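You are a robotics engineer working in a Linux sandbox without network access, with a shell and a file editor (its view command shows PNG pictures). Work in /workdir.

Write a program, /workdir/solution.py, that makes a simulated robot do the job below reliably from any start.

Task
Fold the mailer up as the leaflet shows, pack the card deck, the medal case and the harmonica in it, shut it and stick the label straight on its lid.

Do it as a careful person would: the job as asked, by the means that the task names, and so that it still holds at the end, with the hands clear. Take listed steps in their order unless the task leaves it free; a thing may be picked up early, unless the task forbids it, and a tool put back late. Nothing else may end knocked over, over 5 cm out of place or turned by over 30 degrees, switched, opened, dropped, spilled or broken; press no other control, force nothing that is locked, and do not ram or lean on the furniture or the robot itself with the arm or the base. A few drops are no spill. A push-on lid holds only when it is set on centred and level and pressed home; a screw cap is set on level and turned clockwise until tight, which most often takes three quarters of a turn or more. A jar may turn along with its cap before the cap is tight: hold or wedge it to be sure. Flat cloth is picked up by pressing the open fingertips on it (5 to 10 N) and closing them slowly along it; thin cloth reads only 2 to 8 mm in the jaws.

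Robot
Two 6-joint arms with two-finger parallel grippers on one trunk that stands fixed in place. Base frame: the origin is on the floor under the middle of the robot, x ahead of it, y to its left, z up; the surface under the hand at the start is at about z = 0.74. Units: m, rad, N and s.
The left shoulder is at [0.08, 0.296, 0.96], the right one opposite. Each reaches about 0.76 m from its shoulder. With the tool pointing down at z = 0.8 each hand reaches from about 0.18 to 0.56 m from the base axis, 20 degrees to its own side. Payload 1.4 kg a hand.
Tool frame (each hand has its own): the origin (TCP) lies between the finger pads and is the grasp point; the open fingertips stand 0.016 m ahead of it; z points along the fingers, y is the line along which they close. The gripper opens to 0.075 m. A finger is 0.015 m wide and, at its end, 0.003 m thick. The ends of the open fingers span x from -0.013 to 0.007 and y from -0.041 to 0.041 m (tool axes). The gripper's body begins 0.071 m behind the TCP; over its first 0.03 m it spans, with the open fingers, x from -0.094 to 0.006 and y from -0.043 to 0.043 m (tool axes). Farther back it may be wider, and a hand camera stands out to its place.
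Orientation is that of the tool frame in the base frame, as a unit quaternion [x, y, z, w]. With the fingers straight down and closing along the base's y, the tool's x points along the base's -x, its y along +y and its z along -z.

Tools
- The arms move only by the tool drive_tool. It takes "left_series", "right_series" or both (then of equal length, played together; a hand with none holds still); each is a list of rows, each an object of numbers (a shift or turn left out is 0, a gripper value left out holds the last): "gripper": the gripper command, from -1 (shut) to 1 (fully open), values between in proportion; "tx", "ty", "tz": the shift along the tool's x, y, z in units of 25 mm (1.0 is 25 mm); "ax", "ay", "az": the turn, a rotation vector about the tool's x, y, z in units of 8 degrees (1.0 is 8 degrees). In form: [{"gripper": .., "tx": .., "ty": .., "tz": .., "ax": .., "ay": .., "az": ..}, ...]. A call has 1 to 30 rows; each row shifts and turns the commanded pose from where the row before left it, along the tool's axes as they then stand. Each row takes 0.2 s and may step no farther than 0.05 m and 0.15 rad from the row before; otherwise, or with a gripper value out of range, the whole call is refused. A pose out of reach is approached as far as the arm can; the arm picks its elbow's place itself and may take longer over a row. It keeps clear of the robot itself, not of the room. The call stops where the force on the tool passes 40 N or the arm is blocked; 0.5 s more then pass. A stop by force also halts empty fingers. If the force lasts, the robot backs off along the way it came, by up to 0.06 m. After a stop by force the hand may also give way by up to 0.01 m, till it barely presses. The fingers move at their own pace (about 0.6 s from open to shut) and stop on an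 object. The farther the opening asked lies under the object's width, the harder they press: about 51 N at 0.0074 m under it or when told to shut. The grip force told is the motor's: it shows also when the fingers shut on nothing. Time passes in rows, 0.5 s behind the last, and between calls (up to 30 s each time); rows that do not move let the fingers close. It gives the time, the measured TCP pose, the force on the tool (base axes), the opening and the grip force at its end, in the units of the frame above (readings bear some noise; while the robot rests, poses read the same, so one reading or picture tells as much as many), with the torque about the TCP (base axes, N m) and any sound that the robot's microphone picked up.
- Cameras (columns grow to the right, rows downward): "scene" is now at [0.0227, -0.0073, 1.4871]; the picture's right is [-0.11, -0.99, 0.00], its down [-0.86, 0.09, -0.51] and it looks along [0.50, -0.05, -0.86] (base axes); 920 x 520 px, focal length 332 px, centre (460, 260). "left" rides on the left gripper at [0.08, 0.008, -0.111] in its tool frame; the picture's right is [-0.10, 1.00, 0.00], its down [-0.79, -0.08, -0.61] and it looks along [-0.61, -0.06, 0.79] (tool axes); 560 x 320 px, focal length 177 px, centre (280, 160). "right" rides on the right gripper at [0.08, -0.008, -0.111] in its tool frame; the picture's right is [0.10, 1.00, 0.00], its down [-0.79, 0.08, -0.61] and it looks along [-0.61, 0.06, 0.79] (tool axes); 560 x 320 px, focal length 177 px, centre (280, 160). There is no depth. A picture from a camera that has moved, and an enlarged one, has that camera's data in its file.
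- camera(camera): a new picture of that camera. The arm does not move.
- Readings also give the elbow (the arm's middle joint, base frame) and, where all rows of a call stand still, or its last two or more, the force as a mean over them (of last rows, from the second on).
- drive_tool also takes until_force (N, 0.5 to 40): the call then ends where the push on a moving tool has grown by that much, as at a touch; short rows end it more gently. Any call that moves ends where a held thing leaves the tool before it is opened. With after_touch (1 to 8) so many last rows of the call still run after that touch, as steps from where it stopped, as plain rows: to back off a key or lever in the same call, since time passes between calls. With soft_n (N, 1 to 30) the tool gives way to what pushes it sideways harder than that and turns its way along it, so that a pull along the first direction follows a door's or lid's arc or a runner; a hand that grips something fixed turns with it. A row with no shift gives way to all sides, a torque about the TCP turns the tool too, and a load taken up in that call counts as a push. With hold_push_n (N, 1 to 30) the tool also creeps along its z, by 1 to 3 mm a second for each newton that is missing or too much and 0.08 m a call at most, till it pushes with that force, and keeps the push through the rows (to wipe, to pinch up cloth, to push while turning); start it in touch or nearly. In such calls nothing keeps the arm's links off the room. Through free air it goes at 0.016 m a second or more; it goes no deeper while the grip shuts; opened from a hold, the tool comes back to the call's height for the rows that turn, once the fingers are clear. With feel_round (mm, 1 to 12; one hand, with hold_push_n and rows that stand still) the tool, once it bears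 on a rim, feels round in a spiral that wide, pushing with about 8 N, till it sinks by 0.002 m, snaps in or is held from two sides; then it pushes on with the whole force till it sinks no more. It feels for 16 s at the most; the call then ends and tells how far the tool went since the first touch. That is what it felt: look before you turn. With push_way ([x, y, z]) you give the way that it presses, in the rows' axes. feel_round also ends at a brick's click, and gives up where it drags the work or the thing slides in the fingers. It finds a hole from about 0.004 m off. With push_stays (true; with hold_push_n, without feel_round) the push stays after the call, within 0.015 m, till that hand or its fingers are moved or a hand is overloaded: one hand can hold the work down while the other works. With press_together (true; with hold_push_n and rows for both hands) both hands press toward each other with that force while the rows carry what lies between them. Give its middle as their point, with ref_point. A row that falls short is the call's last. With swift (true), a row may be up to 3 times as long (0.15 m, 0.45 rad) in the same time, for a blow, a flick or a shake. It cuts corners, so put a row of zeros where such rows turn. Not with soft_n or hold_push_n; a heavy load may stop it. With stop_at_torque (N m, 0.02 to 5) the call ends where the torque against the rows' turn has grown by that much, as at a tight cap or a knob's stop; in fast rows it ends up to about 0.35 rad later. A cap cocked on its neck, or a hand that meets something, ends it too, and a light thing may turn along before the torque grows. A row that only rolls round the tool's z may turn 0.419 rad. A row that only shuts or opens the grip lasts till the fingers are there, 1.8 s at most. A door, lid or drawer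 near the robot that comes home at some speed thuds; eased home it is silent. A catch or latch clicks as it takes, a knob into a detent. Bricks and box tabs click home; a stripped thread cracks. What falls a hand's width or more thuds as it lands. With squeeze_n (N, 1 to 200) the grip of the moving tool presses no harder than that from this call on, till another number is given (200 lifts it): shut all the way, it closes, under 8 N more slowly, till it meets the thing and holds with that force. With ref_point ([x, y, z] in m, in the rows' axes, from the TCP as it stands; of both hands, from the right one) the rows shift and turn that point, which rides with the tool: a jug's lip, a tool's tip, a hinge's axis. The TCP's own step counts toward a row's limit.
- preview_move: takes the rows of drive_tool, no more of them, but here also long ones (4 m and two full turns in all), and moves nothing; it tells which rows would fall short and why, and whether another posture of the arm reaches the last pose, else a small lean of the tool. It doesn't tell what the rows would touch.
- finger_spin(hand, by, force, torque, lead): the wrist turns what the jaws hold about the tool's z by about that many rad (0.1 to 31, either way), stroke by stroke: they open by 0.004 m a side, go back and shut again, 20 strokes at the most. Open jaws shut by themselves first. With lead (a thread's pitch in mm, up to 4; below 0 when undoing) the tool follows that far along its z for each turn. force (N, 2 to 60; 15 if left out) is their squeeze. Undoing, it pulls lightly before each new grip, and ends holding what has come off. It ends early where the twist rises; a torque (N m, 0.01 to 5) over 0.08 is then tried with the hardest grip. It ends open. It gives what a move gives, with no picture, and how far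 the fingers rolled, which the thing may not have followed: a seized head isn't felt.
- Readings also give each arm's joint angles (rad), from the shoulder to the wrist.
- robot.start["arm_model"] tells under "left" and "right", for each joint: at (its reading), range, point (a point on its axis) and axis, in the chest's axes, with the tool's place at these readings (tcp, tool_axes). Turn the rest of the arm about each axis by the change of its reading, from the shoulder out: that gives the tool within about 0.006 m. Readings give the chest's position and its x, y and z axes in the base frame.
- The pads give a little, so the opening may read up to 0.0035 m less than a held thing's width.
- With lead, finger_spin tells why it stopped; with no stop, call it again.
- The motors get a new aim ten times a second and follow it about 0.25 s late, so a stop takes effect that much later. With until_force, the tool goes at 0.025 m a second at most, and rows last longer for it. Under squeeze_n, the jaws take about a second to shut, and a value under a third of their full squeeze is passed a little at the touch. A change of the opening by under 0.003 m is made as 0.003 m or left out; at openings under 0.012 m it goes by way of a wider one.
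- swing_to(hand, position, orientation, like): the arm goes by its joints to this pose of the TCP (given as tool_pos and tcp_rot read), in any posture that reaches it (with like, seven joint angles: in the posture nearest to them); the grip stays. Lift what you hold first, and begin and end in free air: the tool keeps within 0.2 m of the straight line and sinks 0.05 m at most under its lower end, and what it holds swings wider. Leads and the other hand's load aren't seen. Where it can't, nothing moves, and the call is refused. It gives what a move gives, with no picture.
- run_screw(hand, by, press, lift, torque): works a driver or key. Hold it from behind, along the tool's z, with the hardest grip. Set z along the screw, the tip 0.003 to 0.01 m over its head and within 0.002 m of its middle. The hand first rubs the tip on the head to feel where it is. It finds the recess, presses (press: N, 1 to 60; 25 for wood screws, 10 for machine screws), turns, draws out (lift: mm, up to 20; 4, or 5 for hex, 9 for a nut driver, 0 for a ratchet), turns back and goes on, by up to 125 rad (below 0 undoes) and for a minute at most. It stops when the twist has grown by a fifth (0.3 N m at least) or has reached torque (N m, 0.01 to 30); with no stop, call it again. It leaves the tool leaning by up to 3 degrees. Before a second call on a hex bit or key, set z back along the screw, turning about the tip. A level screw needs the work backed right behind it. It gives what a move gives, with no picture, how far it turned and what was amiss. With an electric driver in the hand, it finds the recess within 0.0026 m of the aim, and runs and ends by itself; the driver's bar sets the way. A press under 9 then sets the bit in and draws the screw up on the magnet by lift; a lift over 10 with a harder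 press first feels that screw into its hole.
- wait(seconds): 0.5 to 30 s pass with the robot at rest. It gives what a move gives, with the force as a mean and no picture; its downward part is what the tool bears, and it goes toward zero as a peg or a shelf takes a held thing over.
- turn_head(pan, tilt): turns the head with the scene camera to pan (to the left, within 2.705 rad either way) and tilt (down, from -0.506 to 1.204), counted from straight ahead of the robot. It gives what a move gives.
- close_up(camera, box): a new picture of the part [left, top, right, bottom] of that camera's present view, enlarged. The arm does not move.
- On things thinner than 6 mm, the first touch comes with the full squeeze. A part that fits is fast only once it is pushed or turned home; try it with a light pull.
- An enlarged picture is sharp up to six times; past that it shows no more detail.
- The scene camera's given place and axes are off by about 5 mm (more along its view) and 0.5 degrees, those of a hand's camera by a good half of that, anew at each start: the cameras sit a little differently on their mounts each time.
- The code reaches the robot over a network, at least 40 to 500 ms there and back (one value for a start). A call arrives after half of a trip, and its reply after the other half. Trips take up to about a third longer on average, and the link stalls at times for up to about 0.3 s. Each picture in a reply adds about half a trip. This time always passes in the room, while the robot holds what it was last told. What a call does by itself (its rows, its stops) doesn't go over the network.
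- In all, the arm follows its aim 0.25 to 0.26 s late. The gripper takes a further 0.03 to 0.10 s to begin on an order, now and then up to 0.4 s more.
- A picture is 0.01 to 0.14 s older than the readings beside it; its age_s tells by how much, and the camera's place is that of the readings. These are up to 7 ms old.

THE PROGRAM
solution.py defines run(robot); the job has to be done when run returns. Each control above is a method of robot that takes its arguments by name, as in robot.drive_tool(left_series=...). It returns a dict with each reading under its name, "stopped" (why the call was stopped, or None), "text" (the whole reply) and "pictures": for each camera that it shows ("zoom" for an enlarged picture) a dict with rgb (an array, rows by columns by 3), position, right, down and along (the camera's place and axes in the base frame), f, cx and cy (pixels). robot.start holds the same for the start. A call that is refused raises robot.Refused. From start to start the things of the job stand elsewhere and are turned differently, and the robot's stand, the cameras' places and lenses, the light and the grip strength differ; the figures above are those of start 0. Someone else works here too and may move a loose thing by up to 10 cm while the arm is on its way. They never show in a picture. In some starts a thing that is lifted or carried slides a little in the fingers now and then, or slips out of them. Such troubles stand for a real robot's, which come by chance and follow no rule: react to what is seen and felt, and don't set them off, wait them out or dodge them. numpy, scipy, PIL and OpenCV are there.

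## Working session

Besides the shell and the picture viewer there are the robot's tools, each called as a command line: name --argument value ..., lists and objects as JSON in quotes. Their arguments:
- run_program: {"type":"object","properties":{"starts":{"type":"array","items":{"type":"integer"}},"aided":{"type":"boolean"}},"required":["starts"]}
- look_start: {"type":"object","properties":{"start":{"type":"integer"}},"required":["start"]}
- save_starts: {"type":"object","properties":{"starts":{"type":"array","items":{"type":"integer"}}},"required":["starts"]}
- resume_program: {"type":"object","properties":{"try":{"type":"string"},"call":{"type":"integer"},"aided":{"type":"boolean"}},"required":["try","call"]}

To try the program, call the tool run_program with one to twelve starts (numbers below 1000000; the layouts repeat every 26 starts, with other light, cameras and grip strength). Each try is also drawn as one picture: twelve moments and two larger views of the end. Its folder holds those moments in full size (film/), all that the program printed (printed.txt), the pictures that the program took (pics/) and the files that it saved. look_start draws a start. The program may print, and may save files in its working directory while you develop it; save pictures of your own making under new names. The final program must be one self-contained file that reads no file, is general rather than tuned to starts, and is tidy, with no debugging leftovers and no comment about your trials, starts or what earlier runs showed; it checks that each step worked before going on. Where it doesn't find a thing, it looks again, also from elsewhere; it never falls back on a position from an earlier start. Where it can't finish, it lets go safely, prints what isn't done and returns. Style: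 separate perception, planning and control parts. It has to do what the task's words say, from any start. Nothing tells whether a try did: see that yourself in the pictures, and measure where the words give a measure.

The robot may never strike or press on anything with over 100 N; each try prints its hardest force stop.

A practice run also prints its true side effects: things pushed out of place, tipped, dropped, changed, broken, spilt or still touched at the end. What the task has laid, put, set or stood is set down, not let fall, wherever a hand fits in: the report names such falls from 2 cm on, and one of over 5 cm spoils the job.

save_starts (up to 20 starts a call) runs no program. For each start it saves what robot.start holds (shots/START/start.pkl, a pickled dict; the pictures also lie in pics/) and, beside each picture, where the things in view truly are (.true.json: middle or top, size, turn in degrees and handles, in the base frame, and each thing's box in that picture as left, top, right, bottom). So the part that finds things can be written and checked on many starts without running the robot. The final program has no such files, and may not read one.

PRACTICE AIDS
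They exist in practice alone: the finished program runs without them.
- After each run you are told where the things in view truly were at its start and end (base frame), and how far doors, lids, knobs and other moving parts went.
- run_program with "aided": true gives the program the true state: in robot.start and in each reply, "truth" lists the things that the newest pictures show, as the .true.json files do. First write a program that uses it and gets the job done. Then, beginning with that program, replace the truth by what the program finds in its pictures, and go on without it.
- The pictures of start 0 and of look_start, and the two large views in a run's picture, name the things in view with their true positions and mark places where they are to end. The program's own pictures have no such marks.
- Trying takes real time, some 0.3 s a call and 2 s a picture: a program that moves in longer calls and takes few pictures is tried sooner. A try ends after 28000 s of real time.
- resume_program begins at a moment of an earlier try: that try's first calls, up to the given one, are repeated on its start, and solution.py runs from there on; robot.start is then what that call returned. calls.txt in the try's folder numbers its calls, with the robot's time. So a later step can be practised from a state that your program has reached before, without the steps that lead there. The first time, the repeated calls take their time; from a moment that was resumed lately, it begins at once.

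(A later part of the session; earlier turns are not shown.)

```bash
cd /workdir; sed -n '/== 6/,$p' runs/073_start3/log.txt | cut -c1-170 | head -90
```

```text
== 6 fold the right side
   201 pinch l at(-55 -67 60) miss(-0 -0 0) F(1 -0 -2) w3
   202 hold_box_at l at(-98 -32 60) miss(1 -1 0) F(0 -0 -1) w3
   203 hold_box_at l at(-101 -32 58) miss(4 -0 3) F(1 -1 -16) w3
  LOOK 204 0.393 0.001 -89.9 e+7,-4,-0.9 w0.06 FW=89(88) LID=4(-0)
  plan_pokes  right m11
   208 fold_ear r at(62 37 20) miss(-1 -3 -0) F(-2 1 -2) w0
   210 fold_ear r at(141 36 67) miss(-0 -0 1) F(1 -0 1) w0
  LOOK 212 0.392 0.000 -89.8 e+6,-4,+0.2 w0.14 BW=70(73) RBE=84(83) RLW=-2(-15)
  plan_pokes  right m11
   215 fold_ear r at(60 -36 14) miss(1 5 1) F(-1 -1 1) w0
   217 fold_ear r at(145 -40 57) miss(-1 0 0) F(1 -0 1) w0
  LOOK 219 0.392 -0.000 -89.8 e+6,-4,+0.2 w0.13 BW=70(73) RFE=89(87)
   222 pinch r at(100 41 62) miss(-1 1 1) F(0 -0 1) w2
   223 straighten_back_wall r at(93 17 50) miss(1 2 2) F(0 -0 -1) w2
   225 straighten_back_wall r at(98 25 55) miss(-1 2 2) F(0 -1 1) w2
   226 let_go r at(99 -0 98) miss(-0 -0 -0) F(0 -0 0) w26
  LOOK 228 0.392 0.000 -90.1 e+7,-4,-0.1 w0.13 BW=83(81) LID=5(-1) RBE=84(83) RLW=-3(-15)
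  straighten_back_wall 219 right 
CHECKPOINT 6_roll 228 pics 59 t 622 cpu 50
   231 flick_up r at(258 -0 -3) miss(-1 0 1) F(-0 -0 -3) w50
   232 flick_up r at(245 0 -2) miss(4 -0 -0) F(-3 0 -2) w50
   233 flick_up r at(194 0 93) miss(16 -0 1) F(0 0 1) w50
   234 flick_up r at(258 0 97) miss(-1 -0 1) F(0 0 2) w50
  LOOK 236 0.393 0.000 -89.9 e+8,-4,+0.1 w0.13 RLW=-3(-15) ROW=-0 RWT=1(1)?5 RIW=1(0)?5
   239 flick_up r at(258 -1 -3) miss(0 1 1) F(0 -0 -3) w50
   240 flick_up r at(244 -0 -2) miss(4 0 -0) F(-4 0 -1) w50
   241 flick_up r at(201 -0 94) miss(9 0 1) F(-2 0 0) w50
   242 flick_up r at(259 0 98) miss(-2 -0 1) F(0 0 1) w50
  LOOK 244 0.393 0.000 -89.8 e+8,-4,+0.2 w0.12 RLW=-4(-15) ROW=4 RWT=3(2)?5 RIW=3(-0)?5
   247 go_under r at(242 -1 2) miss(0 1 1) F(-0 1 -2) w47
   249 go_under r at(67 1 58) miss(-2 -1 4) F(2 -1 -3) w40
   251 roll_side r at(64 -1 172) miss(1 1 0) F(0 -1 1) w40
  LOOK 253 0.392 -0.001 -89.9 e+7,-5,+0.1 w0.12 LID=2(-1) RLW=-4(-15) ROW=49 RWT=54?8 RIW=15(24)?8
   257 lock_side r at(83 25 19) miss(1 -1 -3) F(-0 1 -2) w37
   258 lock_side r at(94 26 18) miss(1 -2 -2) F(-0 0 -1) w8
   259 grip r at(94 26 18) miss(1 -2 -2) F(0 -0 0) w9
   260 lock_side r at(96 -38 76) miss(-1 4 0) F(-0 2 -26) w9
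   TEXT 261 heard: click, click
   261 lock_side r at(96 -34 166) miss(-1 -0 -0) F(0 -0 1) w36
  LOOK 263 0.392 -0.001 -89.8 e+6,-6,-0.8 w0.17 LID=3(-1) RFE=86(90) RBE=83(90) RLW=-4(-15) ROW=90(90) RWT=87(80)?10 RIW=84(99)?10
   264 let_go l at(-91 -64 95) miss(-0 1 -1) F(-0 0 1) w30
CHECKPOINT 7 264 pics 67 t 717 cpu 56
== 7 fold the left side
   268 pinch r at(55 -59 61) miss(-0 -0 -0) F(-1 0 -2) w3
   269 hold_box_at r at(55 -60 60) miss(-1 2 0) F(-0 0 -1) w3
   270 hold_box_at r at(57 -62 58) miss(-3 4 3) F(-1 0 -15) w3
  LOOK 271 0.391 0.000 -90.2 e+5,-5,-0.2 w0.11 FW=90(89) BW=85(88) LID=3(-1) RFE=86(90) RBE=83(90) RLW=-4(-15) RWT=87(80) RIW=84(99)
  plan_pokes  left m6
   275 fold_ear l at(-62 33 15) miss(1 -2 1) F(2 1 -0) w0
   277 fold_ear l at(-146 28 60) miss(0 -0 0) F(-1 -0 0) w0
  LOOK 279 0.393 0.002 -90.7 e+7,-3,-0.7 w0.17 BW=86 LBE=81(81) LLW=4(1) RFE=86(90) RWT=87(80) RIW=84(99)
  plan_pokes  left m8
   TEXT 281 left hand out of reach, approached as far as the arm can: row 10 (row 10: the arm would meet the robot's body; short by 0.015 m and 0.017 rad)
   REFUSED 281 swing_to it found no way there; nothing moved
  SETBACK 281 the left hand does not get there < fold_ear tr travel glide send
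   NOWAY slack 0.21 [ 0.01  0.42  2.84 -0.81  0.93  0.24] [ 0.1   0.58  2.85 -1.03  0.86  0.6 ] 0.0
      {'table': (12.5, 36.4), 'mailer': (11.0, 62.2)}
      {'table': (13.4, 35.1), 'platform': (112.5, 17.0), 'mailer': (4.4, 47.7)}
   TEXT 282 left hand out of reach, approached as far as the arm can: row 5 (row 5: the arm would meet the robot's body; short by 0.009 m and 0.0 rad)
   REFUSED 282 swing_to it found no way there; nothing moved
  SETBACK 282 the left hand does not get there < stand_back let_go send
   283 let_go r at(94 -63 95) miss(-0 -0 -0) F(0 -0 1) w18
  LOOK 289 0.392 0.001 -90.0 e+7,-4,+0.0 w0.04 BW=86 LFE=-2(-1) LBE=80 LOW=2(0)?2 LWT=-2(-0)?15 LIW=-1(0)?16 RFE=85(90) RLW=-5(-15) RWT=87(80)
  LOOK 290 0.392 0.001 -89.9 e+7,-4,+0.1 w0.03 BW=86 LFE=-1(-1)?2 LBE=80 LOW=2(0) LWT=-2(-0)?7 LIW=-2(0)?7 RFE=85(90) RLW=-6(-15) RWT=87(80)
   294 pinch r at(55 -60 60) miss(0 -0 0) F(-1 0 -1) w3
   295 hold_box_at r at(56 -60 60) miss(-0 1 0) F(1 -0 1) w3
   296 hold_box_at r at(58 -61 57) miss(-3 3 3) F(-1 0 -16) w3
  LOOK 297 0.392 0.001 -89.7 e+6,-4,-0.7 w0.10 FW=89(89) RFE=85(90) RBE=82(90) RLW=-7(-15) RWT=87(80) RIW=84(99)
  plan_pokes  left m8
  SETBACK 297 the left hand has no clear way < fold_side fold_ear tr travel
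   NOWAY slack 0.19 [-0.18 -0.36  2.26  1.04  1.6  -0.02] [ 0.11  0.58  2.86 -1.05  0.87  0.62] 0.015
      {}
      {'table': (7.9, 35.6), 'platform': (106.6, 15.0), 'mailer': (0.6, 44.5)}
   298 let_go r at(92 -62 95) miss(0 -0 -0) F(1 -0 1) w18
  LOOK 303 0.392 0.001 -89.6 e+7,-4,-0.6 w0.04 BW=87 LFE=-2(-1) LBE=80 LOW=2(0)?2 LWT=-2(-0)?15 LIW=-0(0)?16 RFE=85(90) RLW=-9(-15) RWT=87(80)
  LOOK 304 0.392 0.001 -89.7 e+7,-4,-0.7 w0.04 BW=87 LFE=-2(-1) LBE=80 LOW=1(0) LWT=-2(-0)?7 LIW=0(0)?7 RFE=85(90) RLW=-12(-15) RWT=87(80)
   308 pinch r at(55 -61 59) miss(-0 1 1) F(-0 0 -1) w3
   309 hold_box_at r at(57 -60 59) miss(-1 2 2) F(1 0 1) w3
   310 hold_box_at r at(59 -62 57) miss(-3 4 4) F(0 0 -14) w3
  LOOK 311 0.392 0.001 -89.8 e+8,-4,-0.8 w0.11 FW=88(89) RFE=85(90) RBE=82(90) RLW=-11(-15) RWT=88(80) RIW=85(99)
  plan_pokes  left m8
  SETBACK 311 the left hand has no clear way < fold_side fold_ear tr travel
   NOWAY slack 0.19 [-0.18 -0.36  2.26  1.04  1.6  -0.02] [ 0.11  0.59  2.87 -1.06  0.87  0.62] 0.015
      {}
      {'table': (7.7, 35.3), 'platform': (105.9, 14.9), 'mailer': (-0.3, 46.3)}
   312 let_go r at(93 -62 94) miss(-0 -1 -0) F(1 -0 2) w18
  LOOK 317 0.391 0.001 -89.9 e+8,-4,+0.1 w0.04 BW=87 LFE=-2(-1) LBE=79 LOW=1(0) LWT=-2(-0)?15 LIW=1(0)?16 RFE=85(90) RWT=88(80)
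  LOOK 318 0.391 0.001 -90.0 e+8,-4,+0.0 w0.05 BW=87 LFE=-2(-1) LBE=79 LOW=1(0) LWT=-2(-0)?7 LIW=1(0)?7 RFE=85(90) RWT=89(80)
   322 pinch r at(55 -60 59) miss(-0 1 2) F(-0 0 -0) w3
```

```bash
cd /workdir && wc -l src/*.py && cat dev/mk && cat src/f_control.py
```

```text
    84 src/a_geo.py
   160 src/b_arm.py
   179 src/c_mailer.py
    91 src/d1_view.py
   147 src/d2_track.py
   145 src/d3_things.py
    78 src/d4_calib.py
    36 src/d5_eyes.py
   266 src/e1_room.py
   206 src/e2_strokes.py
    84 src/e3_lid.py
    44 src/e4_label.py
   271 src/e5_layout.py
   175 src/f_control.py
    86 src/g1_bench.py
    92 src/g2_survey.py
   118 src/g3_items.py
   229 src/g4_walls.py
   103 src/g5_lid.py
    81 src/g6_label.py
    61 src/h_run.py
  2736 total
#!/usr/bin/env python3
# usage: dev/mk exp [run:checkpoint[:start]] -> solution.py
import sys,glob,base64,os,pickle
os.chdir('/workdir');a=sys.argv[1:]
src=''.join(open(f).read() for f in sorted(glob.glob('src/*.py'))+['dev/h2.py'])
if len(a)>1:
    r,c=a[1].split(':');f=glob.glob('runs/%03d_start%s/cp_%s.pkl'%(int(r.split('_')[0]),(r+'_*').split('_')[1],c))[0];b=open(f,'rb').read()
    src+='\nSTATE=%r\n'%base64.b64encode(b).decode();print('resume',os.path.dirname(f),'call',pickle.loads(b)['n'])
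for e in a[0].split('+'): src+='\n'+open(f'exp/{e}.py').read()
open('solution.py','w').write(src);compile(src,'solution.py','exec')


# ======================================================================
# Control
# ======================================================================

class Setback(Exception):
    """A step did not go as planned."""


class Hand:
    """One arm's model, what it was last told and what it last read."""

    def __init__(self, start, side):
        self.side = side
        self.arm = Arm(start, side)
        self.read(start)
        self.adopt_reading()

    def read(self, reply):
        axes = Rotation.from_quat(reply[self.side + "_tcp_rot"]).as_matrix()
        self.read_pose = frame(axes, reply[self.side + "_tool_pos"])
        self.q = self.arm.solve(self.read_pose)[0]
        self.opening = reply[self.side + "_width"]

    def adopt_reading(self):
        self.command = self.read_pose
        self.aim = self.q
        self.lead = np.zeros(6)
        self.goal = Waypoint(self.pose[:3, :3], place(self.pose, TIP), opening=self.opening)

    @property
    def pose(self):
        return self.arm.true_tool(self.q)

    def postures(self):
        """Joint angles and opening, as they are and as they are commanded."""
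        return [(self.q, self.opening), (self.arm.solve(self.command)[0], self.opening)]

    def here(self):
        """The goal without its force, at the place that the tool has got to."""
        return self.goal.slack(-self.miss())

    def miss(self):
        """From where the goal's tool point is to where it should be."""
        return self.goal.target - place(self.pose, self.goal.point)

    def force(self):
        """The force that the tool exerts, from how far the soft joints trail their command."""
        torques = JOINT_STIFFNESS * (self.arm.solve(self.command)[0] - self.q)
        J = self.arm.jacobian(self.q, self.goal.point)[:3]
        weights = 1 / (JOINT_STIFFNESS * JOINT_LAG)
        return np.linalg.lstsq(J.T * weights[:, None], torques * weights, rcond=None)[0]

    def command_for(self, q, push):
        """The tool pose to command for the next joint aim: ahead of it by the joints' friction."""
        self.lead = np.clip(self.lead + 2 * (q - self.aim), -JOINT_LAG, JOINT_LAG)
        self.aim = q
        return self.arm.tool(q + push + self.lead)

    def motor_aims(self, waypoints):
        """Joint angles at the waypoints, and what is added to them to exert the waypoints' forces."""
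        q, _ = self.arm.reach(np.array([w.pose for w in waypoints]))
        J = [self.arm.jacobian(angles, w.point)[:3] for angles, w in zip(q, waypoints)]
        return q, np.array([j.T @ w.force for j, w in zip(J, waypoints)]) / JOINT_STIFFNESS


class Controller:
    """Turns waypoints into rows for the robot."""

    def __init__(self, robot):
        self.robot = robot
        self.hands = {side: Hand(robot.start, side) for side in SIDES}
        self.settings = {}
        self.clicks = 0

    def take(self, reply):
        self.clicks += sum(line.count("click") for line in reply["text"].splitlines() if line.startswith("heard"))
        for hand in self.hands.values():
            hand.read(reply)
        return reply

    def wait(self, seconds):
        self.take(self.robot.wait(seconds=seconds))

    def follow(self, pace=0.008, **paths):
        """Lead each named hand through its waypoints; `pace` is the longest step (m) in 0.2 s."""
        count = max(len(path) for path in paths.values())
        fine = {side: [] for side in paths}
        for i in range(count):
            legs = {}
            for side, path in paths.items():
                begin = fine[side][-1] if fine[side] else self.hands[side].goal
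                legs[side] = (begin, path[min(i, len(path) - 1)])
            steps = max(self.steps_for(side, *leg, pace) for side, leg in legs.items())
            for side, (begin, end) in legs.items():
                fine[side] += [begin.toward(end, (k + 1) / steps) for k in range(steps)]
        self.play({side: (*self.hands[side].motor_aims(path), path) for side, path in fine.items()})

    def steps_for(self, side, begin, end, pace):
        hand = self.hands[side]
        q, push = hand.motor_aims([begin, end])
        first, last = hand.arm.tool(q + push)
        length = np.linalg.norm(last[:3, 3] - first[:3, 3])
        turn = np.linalg.norm(rotation_vector(first[:3, :3].T @ last[:3, :3]))
        return max(1, int(np.ceil(max(length / pace, turn / min(0.12, 10 * pace)))))

    def play(self, plans):
        """Send joint aims (angles, additions for force, waypoints) to the robot."""
        rows = {side: [] for side in plans}
        for aims in zip(*(zip(*plan) for plan in plans.values())):
            hands = [self.hands[side] for side in plans]
            commands = [hand.command_for(q, push) for hand, (q, push, _) in zip(hands, aims)]
            steps = [inverse(hand.command) @ command for hand, command in zip(hands, commands)]
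            parts = 1 + int(max(max(np.linalg.norm(step[:3, 3]) / 0.048, np.linalg.norm(rotation_vector(step[:3, :3])) / 0.145)
                                for step in steps))
            if len(rows[hands[0].side]) + parts > 30:
                self.send(rows)
                rows = {side: [] for side in plans}
            for hand, command, step, (_, _, goal) in zip(hands, commands, steps, aims):
                rows[hand.side] += self.rows_for(step, parts, goal.opening)
                hand.command = command
                hand.goal = goal.but(opening=hand.goal.opening if goal.opening is None else goal.opening)
        self.send(rows)

    def send(self, rows):
        reply = self.take(self.robot.drive_tool(**{side + "_series": rows[side] for side in rows}, **self.settings))
        self.settings = {}
        trouble = reply["stopped"] and "a move was stopped: " + reply["stopped"]
        for side in rows:
            if not trouble and side + " hand out of reach" in reply["text"] and not self.confirm(side):
                trouble = f"the {side} hand does not get there"
        if trouble:
            for side in rows:
                self.hands[side].adopt_reading()
            raise Setback(trouble)

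    @staticmethod
    def rows_for(step, parts, opening):
        turn = rotation_vector(step[:3, :3]) / parts
        rows = []
        for k in range(parts):
            shift = rotation(-k * turn) @ step[:3, 3] / parts
            values = np.r_[shift / 0.025, np.degrees(turn) / 8]
            rows.append(dict(zip(("tx", "ty", "tz", "ax", "ay", "az"), map(float, values))))
            if opening is not None:
                rows[-1]["gripper"] = float(np.clip(2 * opening / WIDE_OPEN - 1, -1, 1))
        return rows

    def move(self, side, *path, pace=0.008):
        self.follow(pace, **{side: list(path)})

    def glide(self, side, joints, end):
        """Go through free air along straight lines between joint angles, ending at the waypoint `end`."""
        q = [joints[0]]
        for a, b in zip(joints[:-1], joints[1:]):
            steps = int(np.ceil(np.abs((b - a) / [0.08, 0.08, 0.1, 0.14, 0.14, 0.14]).max() + 1e-9))
            q += list(np.linspace(a, b, steps + 1)[1:])
        q = np.array(q[1:])
        self.play({side: (q, 0 * q, [end] * len(q))})

    def confirm(self, side):
        """Restate the command in absolute terms, as the robot alters rows that come too near itself."""
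        command = self.hands[side].command
        try:
            self.take(self.robot.swing_to(hand=side, position=command[:3, 3].tolist(),
                                          orientation=Rotation.from_matrix(command[:3, :3]).as_quat().tolist()))
        except self.robot.Refused:
            return False
        return True

    def grip(self, side, force):
        """Shut the jaws on a thing, pressing no harder than `force` (N)."""
        self.settings = {"squeeze_n": force}
        self.move(side, *[self.hands[side].goal.but(opening=0)] * 6)
```

```bash
cd /workdir && cat src/g1_bench.py src/g4_walls.py src/h_run.py
```

```text
# ======================================================================
# The job: moves and looks that all steps share
# ======================================================================

class Bench:
    """The robot at its table: control, cameras and the picture of the room that they share."""

    def __init__(self, robot):
        self.robot = robot
        self.control = Controller(robot)
        self.hands = self.control.hands
        self.eyes = Eyes(robot, self.hands)
        self.room = Room(self.hands)
        self.label = None
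        self.stations = None
        self.packed = []
        self.carried = None

    @property
    def mailer(self):
        return self.room.mailer

    def travel(self, side, waypoint, margin=0.02, skip=(), exact=True):
        """Take a hand through free air to a waypoint."""
        hand = self.hands[side]
        q, slack = hand.arm.reach(waypoint.pose)
        opening = max(hand.opening, waypoint.opening or 0)
        routes = (self.room.route(side, hand.aim, q, opening, gap, skip) for gap in (margin, margin / 2, 0.002))
        route = next(filter(None, routes), None) if slack > -0.02 else None
        if route is None:
            raise Setback(f"the {side} hand has no clear way")
        self.control.glide(side, route, waypoint)
        if exact:
            self.control.confirm(side)

    def park(self, side, spot=(0.25, 0.33, 0.92)):
        hand, spot = self.hands[side], np.array(spot) * [1, -SIGN[side], 1]
        parked = Waypoint(poking(hand.arm, spot, 10), spot)
        if not np.allclose(hand.goal.pose, parked.pose, atol=0.002):
            self.travel(side, parked, exact=False)

    def look(self, expected=None, hands=(), slid=0.004):
        """Measure the mailer anew; `expected` gives an angle and its spread for creases that may have changed."""
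        expected = expected or {}
        guess = self.mailer.folded({name: angle for name, (angle, _) in expected.items()})
        spread = np.r_[slid, slid, 500 * slid, [expected.get(name, (0, 3))[1] for name in CREASES]]
        corners = np.concatenate([place(T, PANELS[name].corners) for name, T in guess.frames().items()])
        views = [self.eyes.close_up(corners, 0.02 + 2 * slid)] + [self.eyes.from_hand(side) for side in hands]
        self.room.mailer, doubt, wrong = fit_mailer(views, guess, spread)
        return dict(zip(CREASES, doubt[3:])), wrong

    def press(self, side, waypoint):
        self.travel(side, waypoint.drawn_back(0.04))
        self.control.move(side, waypoint.slack(), waypoint, pace=0.012)

    def release(self, side, pace=0.012):
        """Take a pressing hand off."""
        here = self.hands[side].here()
        self.control.move(side, here.but(0.003 * EZ), here.drawn_back(0.04), pace=pace)

    def pinch(self, opening=0.03, **grips):
        """Shut the jaws of one or both hands on the card."""
        for side, waypoint in grips.items():
            self.travel(side, waypoint.drawn_back(0.045, opening=opening))
        self.control.follow(0.012, **{side: [w.slack(opening=opening)] + [w.slack(opening=0)] * 4 for side, w in grips.items()})
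        if any(not 0.0007 < self.hands[side].opening < 0.006 for side in grips):
            raise Setback("the jaws have missed the card")

    def let_go(self, *sides, opening=0.03):
        self.control.settings = {"squeeze_n": 200}
        places = {side: self.hands[side].here() for side in sides}
        self.control.follow(0.012, **{side: [w] + [w.but(opening=opening)] * 3 + [w.drawn_back(0.05, opening=opening)]
                                      for side, w in places.items()})

    def stand_back(self):
        """Let go of whatever the hands hold or press on, and park them."""
        for side, hand in self.hands.items():
            hand.arm.load = NO_LOAD
            if self.room.clearance(side, hand.q, hand.opening, skip=["arm", "platform", "trunk"]) < 0.025:
                with suppress(Setback):
                    self.let_go(side, opening=min(hand.opening + 0.015, WIDE_OPEN))
        for side in (*SIDES, *SIDES):
            with suppress(Setback):
                self.park(side)


# ======================================================================
# The job: folding the walls
# ======================================================================

def back_off(bench, side, path, out, share=0.7):
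    """Let a flap spring back slowly, by going back along its stroke."""
    back = [w.slack() for w in path[::-1]][:int(share * len(path)):2]
    bench.control.move(side, *back, back[-1].but(0.03 * out + 0.03 * EZ), pace=0.02)


def flick_up(bench, side, crease, push):
    """Feel for the table and for a flat flap's edge, and bend the flap so that a finger fits under it."""
    control, hand, path = bench.control, bench.hands[side], flick(bench.mailer, crease, push)
    first, out = path[0].slack(), -unit(path[0].force)
    bench.travel(side, first.but(0.009 * out + 0.014 * EZ))
    control.move(side, first.but(0.009 * out), first.but(0.009 * out, force=-3 * EZ), pace=0.006)
    offset = -hand.miss()[2] * EZ
    control.move(side, *[first.but(offset, force=path[0].force - down * EZ) for down in (3, 0.5)], pace=0.006)
    offset -= out * np.clip(hand.miss() @ out, -0.01, 0.01)
    control.move(side, *[w.but(offset) for w in path[1:]], pace=0.012)
    control.move(side, path[-3].slack(offset), path[-3].slack(0.03 * out + 0.02 * EZ), pace=0.015)


def go_under(bench, side, path, out):
    """Bring a finger under a raised edge and go along a stroke from there."""
    bench.travel(side, path[0].slack(0.025 * out + 0.004 * EZ))
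    bench.control.move(side, path[0].slack(0.01 * out), path[0].slack())
    if -bench.hands[side].miss() @ out > 0.012:
        bench.control.move(side, path[0].slack(0.03 * out + 0.01 * EZ))
        raise Setback("a finger does not get under the card")
    bench.control.move(side, *path, pace=0.013)


def hold_down(bench, side, spots, force, shapes, stroke, opening=0):
    """Press the card down at one of some spots, clear of the mailer's shapes and of the other hand's stroke."""
    spots = place(bench.mailer.pose, [(x, y, CARD / 2) for x, y in spots])
    others = postures_on(bench.hands[OTHER[side]], stroke)
    hold, margin = plan_hold(bench.room, side, spots, some(shapes, 4), others, force, opening)
    if opening and margin < 0.008:
        hold, margin = plan_hold(bench.room, side, spots, some(shapes, 4), others, force, 0)
    if hold is None:
        raise Setback("the mailer cannot be held down")
    bench.park(OTHER[side])
    bench.press(side, hold)


def free_wing(bench, height):
    """Flick the left wing off the table till it rests at least so high."""
    mailer, hand = bench.mailer, bench.hands["right"]
    if edge_height(mailer, "back wall") > height:
        return
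    hold_down(bench, "right", [(-0.03, 0.03), (-0.025, 0.015), (-0.02, 0)], 18, raising(mailer)[:11], flick(mailer, "back wall", 7))
    bench.control.move("right", hand.goal.but(force=hand.goal.force + mailer.way(0, 1, 0) * 2.5))
    for attempt in range(8):
        flick_up(bench, "left", "back wall", (7, 8, 6)[attempt % 3])
        bench.look({"back wall": (10, 8), "lid": (2, 4)}, ["left"])
        if edge_height(bench.mailer, "back wall") > 0.012:
            return bench.release("right")
    raise Setback("the back wall does not come off the table")


def lift_front_wall(bench):
    """The front wall is too stiff to be flicked: it is held down while the rest is rocked up, and then let go."""
    for attempt in range(4):
        if bench.mailer.angles["front wall"] > 10:
            return
        free_wing(bench, 0.012 + 0.006 * attempt)
        mailer, out = bench.mailer, bench.mailer.way(0, 1, 0)
        shapes = rocking(mailer)
        path = wing_lift(shapes, "front wall")
        hold_down(bench, "right", [(x, -0.098) for x in (-0.03, 0, 0.03)], 16, shapes, path)
        bench.room.mailer = shapes[0]
        go_under(bench, "left", path, out)
        back_off(bench, "left", path, out)
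        bench.room.mailer = mailer.on_front_wall(28)
        bench.park("left")
        bench.release("right", 0.004)
        bench.room.mailer = mailer
        bench.look({"front wall": (18, 8), "back wall": (mailer.angles["back wall"], 8)}, ["right"], 0.007)
    raise Setback("the front wall does not lift")


def lift_back_wall(bench):
    for attempt in range(4):
        if bench.mailer.angles["back wall"] > 20:
            return
        free_wing(bench, 0.012 + 0.006 * attempt)
        shapes, out = raising(bench.mailer), bench.mailer.way(0, 1, 0)
        path = wing_lift(shapes, "back wall")
        hold_down(bench, "right", [(x, y) for x in (-0.02, 0.02) for y in (-0.025, -0.005)], 18, shapes, path)
        go_under(bench, "left", path, out)
        back_off(bench, "left", path, out)
        bench.release("right")
        bench.look({"back wall": (25, 18)}, ["left"])
    raise Setback("the back wall does not lift")


def fold_wall_over(bench, wall):
    """One hand shoves the wall over while the other holds the mailer by a side, out of the wall's way."""
    side, mailer, out = WALL_HANDS[wall], bench.mailer, bench.mailer.way(*PANELS[wall].outward)
    if mailer.angles[wall] > 75:
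        return
    shapes = [mailer.folded({wall: angle}) for angle in np.linspace(mailer.angles[wall], 142, 4)]
    spots = [(-SIGN[side] * x, y) for x, y in ((0.18, 0), (0.195, 0), (0.21, 0), (0.19, 0.015))]
    hold_down(bench, OTHER[side], spots, 19, shapes, wall_overfold(mailer, wall), 0.06)
    for _ in range(3):
        path = wall_overfold(bench.mailer, wall)
        go_under(bench, side, path, out)
        bench.control.wait(20)
        back_off(bench, side, path, out)
        bench.look({wall: (80, 15), **({"lid": (5, 8)} if wall == "back wall" else {})}, [side], 0.008)
        if bench.mailer.angles[wall] > 75:
            return bench.release(OTHER[side])
    raise Setback(f"the {wall} does not stay up")


def fold_long_walls(bench):
    """The back wall is folded over first: under its half-raised weight, a mailer with its front wall up would tip."""
    lift_front_wall(bench)
    lift_back_wall(bench)
    fold_wall_over(bench, "back wall")
    fold_wall_over(bench, "front wall")


def hold_box_at(bench, side, goal, force):
    """Take the box by its front wall, slide it to a goal and hold it down there."""
    bench.park(OTHER[side])
    bench.pinch(**{side: wall_pinch(bench.mailer, side)})
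    stages = stages_to(bench.mailer.folded({"front wall": 88}), goal)
    bench.control.move(side, *[wall_pinch(stage, side) for stage in stages], pace=0.012)
    bench.control.move(side, wall_pinch(stages[-1], side, force), pace=0.012)
    bench.room.mailer = stages[-1]
    bench.look({"front wall": (88, 6)}, slid=0.008)


def fold_ear(bench, side, ear):
    for _ in range(3):
        if bench.mailer.angles[ear] > 76:
            return
        path, _ = plan_pokes(bench.room, side, ear_touches(bench.mailer, ear, 142))
        if path is None:
            break
        bench.travel(side, path[0])
        bench.control.move(side, *path, pace=0.01)
        bench.control.wait(10)
        back = [w.slack() for w in path[:len(path) // 3 - 1:-2]]
        bench.control.move(side, *back, back[-1].drawn_back(0.03).but(0.02 * EZ), pace=0.015)
        bench.look({ear: (80, 20), "back wall": (bench.mailer.angles["back wall"], 6)}, [side])
    if bench.mailer.angles[ear] <= 76:
        raise Setback(f"the {ear} does not stay in")


def straighten_back_wall(bench, side):
    mailer, ear = bench.mailer, side + " back ear"
    bench.pinch(0.026, **{side: ear_pinch(mailer, side, mailer.angles["back wall"], mailer.angles[ear], 0)})
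    bench.control.move(side, ear_pinch(mailer, side, 93, 92, 0).but(force=1.5 * mailer.way(0, -1, -1)), pace=0.01)
    bench.control.wait(10)
    bench.control.move(side, ear_pinch(mailer, side, 85, 88, 0))
    bench.let_go(side, opening=0.026)
    bench.look({"back wall": (85, 6), ear: (85, 8)}, [side])


def expect_side(side, angles, spreads):
    return {side + part: pair for part, pair in zip(ROLL, zip(angles, spreads))}


def roll_side(bench, side):
    """Lift a side and bend its top over the ears, so that it stays well bent when it springs back."""
    out, crease = bench.mailer.way(SIGN[side], 0, 0), side + " outer wall"
    for attempt in range(6):
        if roll_angle(bench.mailer, side) > 90 and bench.mailer.angles[side + " wall top"] > 35:
            return
        if edge_height(bench.mailer, crease) < 0.015 + 0.005 * attempt:
            flick_up(bench, side, crease, 4 + attempt % 3 / 2)
            bench.look(expect_side(side, (8, 3, 3), (8, 7, 7)), [side])
        if edge_height(bench.mailer, crease) > 0.01:
            path = side_roll(bench.mailer, side)
            go_under(bench, side, path, out)
            bench.control.wait(12)
            last = path[-1].slack()
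            bench.control.move(side, last, last.but(0.03 * EZ - 0.01 * out), last.but(0.11 * EZ), pace=0.015)
            bench.look(expect_side(side, (45, 45, 15), (18, 20, 12)), [side])
    raise Setback(f"the {side} side does not roll")


def lock_side(bench, side):
    """Close the rolled side round the ears and press its tabs home."""
    control, path = bench.control, side_clasp(bench.mailer, side)
    around, shut, palm = side_closing(bench.mailer, side)
    bench.travel(side, path[0].drawn_back(0.045))
    control.move(side, *path, around)
    control.move(side, *[shut] * 5, pace=0.004)
    control.grip(side, 4)
    control.move(side, *[palm.but(force=-force * EZ) for force in (8, 16, 24, 24)])
    control.settings, palm = {"squeeze_n": 200}, palm.but(opening=0.036)
    control.move(side, *[palm.but(force=-24 * EZ)] * 3, palm, palm.but(0.01 * EZ), palm.but(0.09 * EZ), pace=0.012)
    bench.look(expect_side(side, (85, 85, 85), (15, 15, 15)), [side])


def press_top(bench, side):
    press = top_press(bench.mailer, side)
    bench.travel(side, press.but(0.02 * EZ))
    bench.control.move(side, press, *[press.but(force=-24 * EZ)] * 2, press, press.but(0.04 * EZ))


def side_closed(mailer, side):
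    return mailer.angles[side + " outer wall"] > 80 and roll_angle(mailer, side) > 245


def fold_side(bench, side):
    """Fold in a side's two ears and roll its double wall over them, till its two tabs have clicked home."""
    hold_box_at(bench, OTHER[side], bench.stations[side], 15)
    if roll_angle(bench.mailer, side) < 45:
        for ear in (" back ear", " front ear"):
            fold_ear(bench, side, side + ear)
        if bench.mailer.angles["back wall"] < 81:
            straighten_back_wall(bench, side)
        bench.control.clicks = 0
    for _ in range(3):
        if not side_closed(bench.mailer, side):
            roll_side(bench, side)
            lock_side(bench, side)
        if side_closed(bench.mailer, side):
            if bench.control.clicks < 2:
                press_top(bench, side)
            return bench.let_go(OTHER[side])
    raise Setback(f"the {side} side does not lock")


# ======================================================================
# The job: its steps
# ======================================================================

def side_creases(side):
    return ["back wall"] + [side + part for part in (" front ear", " back ear", *ROLL)]


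# Each step goes on from whatever state the mailer is in; the creases are those that it may leave changed.
STEPS = (("find the mailer", find_mailer, None),
         ("calibrate the left arm", lambda bench: calibrate(bench, "left"), None),
         ("calibrate the right arm", lambda bench: calibrate(bench, "right"), None),
         ("make room for the mailer", clear_ground, None),
         ("lay the blank ready", lay_blank, None),
         ("fold the long walls", fold_long_walls, ["front wall", "back wall", "lid"]),
         ("fold the right side", lambda bench: fold_side(bench, "right"), side_creases("right")),
         ("fold the left side", lambda bench: fold_side(bench, "left"), side_creases("left")),
         ("pack the items", pack, ["lid"]),
         ("shut the lid", shut_lid, ["lid", "tuck flap", *WINGS]),
         ("stick the label on", stick_label, ["lid"]),
         ("press the label down", press_label, ["lid"]))
TRIES = 5


def recover(bench, creases):
    """After a setback: take the hands away and see anew how the mailer and a lost item lie."""
    bench.stand_back()
    if creases:
        look_out(bench, LOOKOUTS[0])
        for spread, slid in ((25, 0.03), (10, 0.008)):
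            bench.look({name: (bench.mailer.angles[name], spread) for name in creases}, slid=slid)
    if bench.carried:
        find_things(bench, [bench.carried])
        bench.carried = None


def carry_out(bench, step, creases):
    """Try a step till it works; gives what stood in its way the last time, or None."""
    trouble = None
    for _ in range(TRIES):
        try:
            if trouble:
                recover(bench, creases)
            step(bench)
            return None
        except (Setback, bench.robot.Refused) as setback:
            trouble = str(setback)
    return trouble


def run(robot):
    bench = Bench(robot)
    for number, (name, step, creases) in enumerate(STEPS):
        trouble = carry_out(bench, step, creases)
        if trouble:
            bench.stand_back()
            print(f"Stopped, as {trouble}. Not done: " + "; ".join(name for name, _, _ in STEPS[number:]) + ".")
            return
    print("The mailer is folded, packed, shut and labelled.")
```

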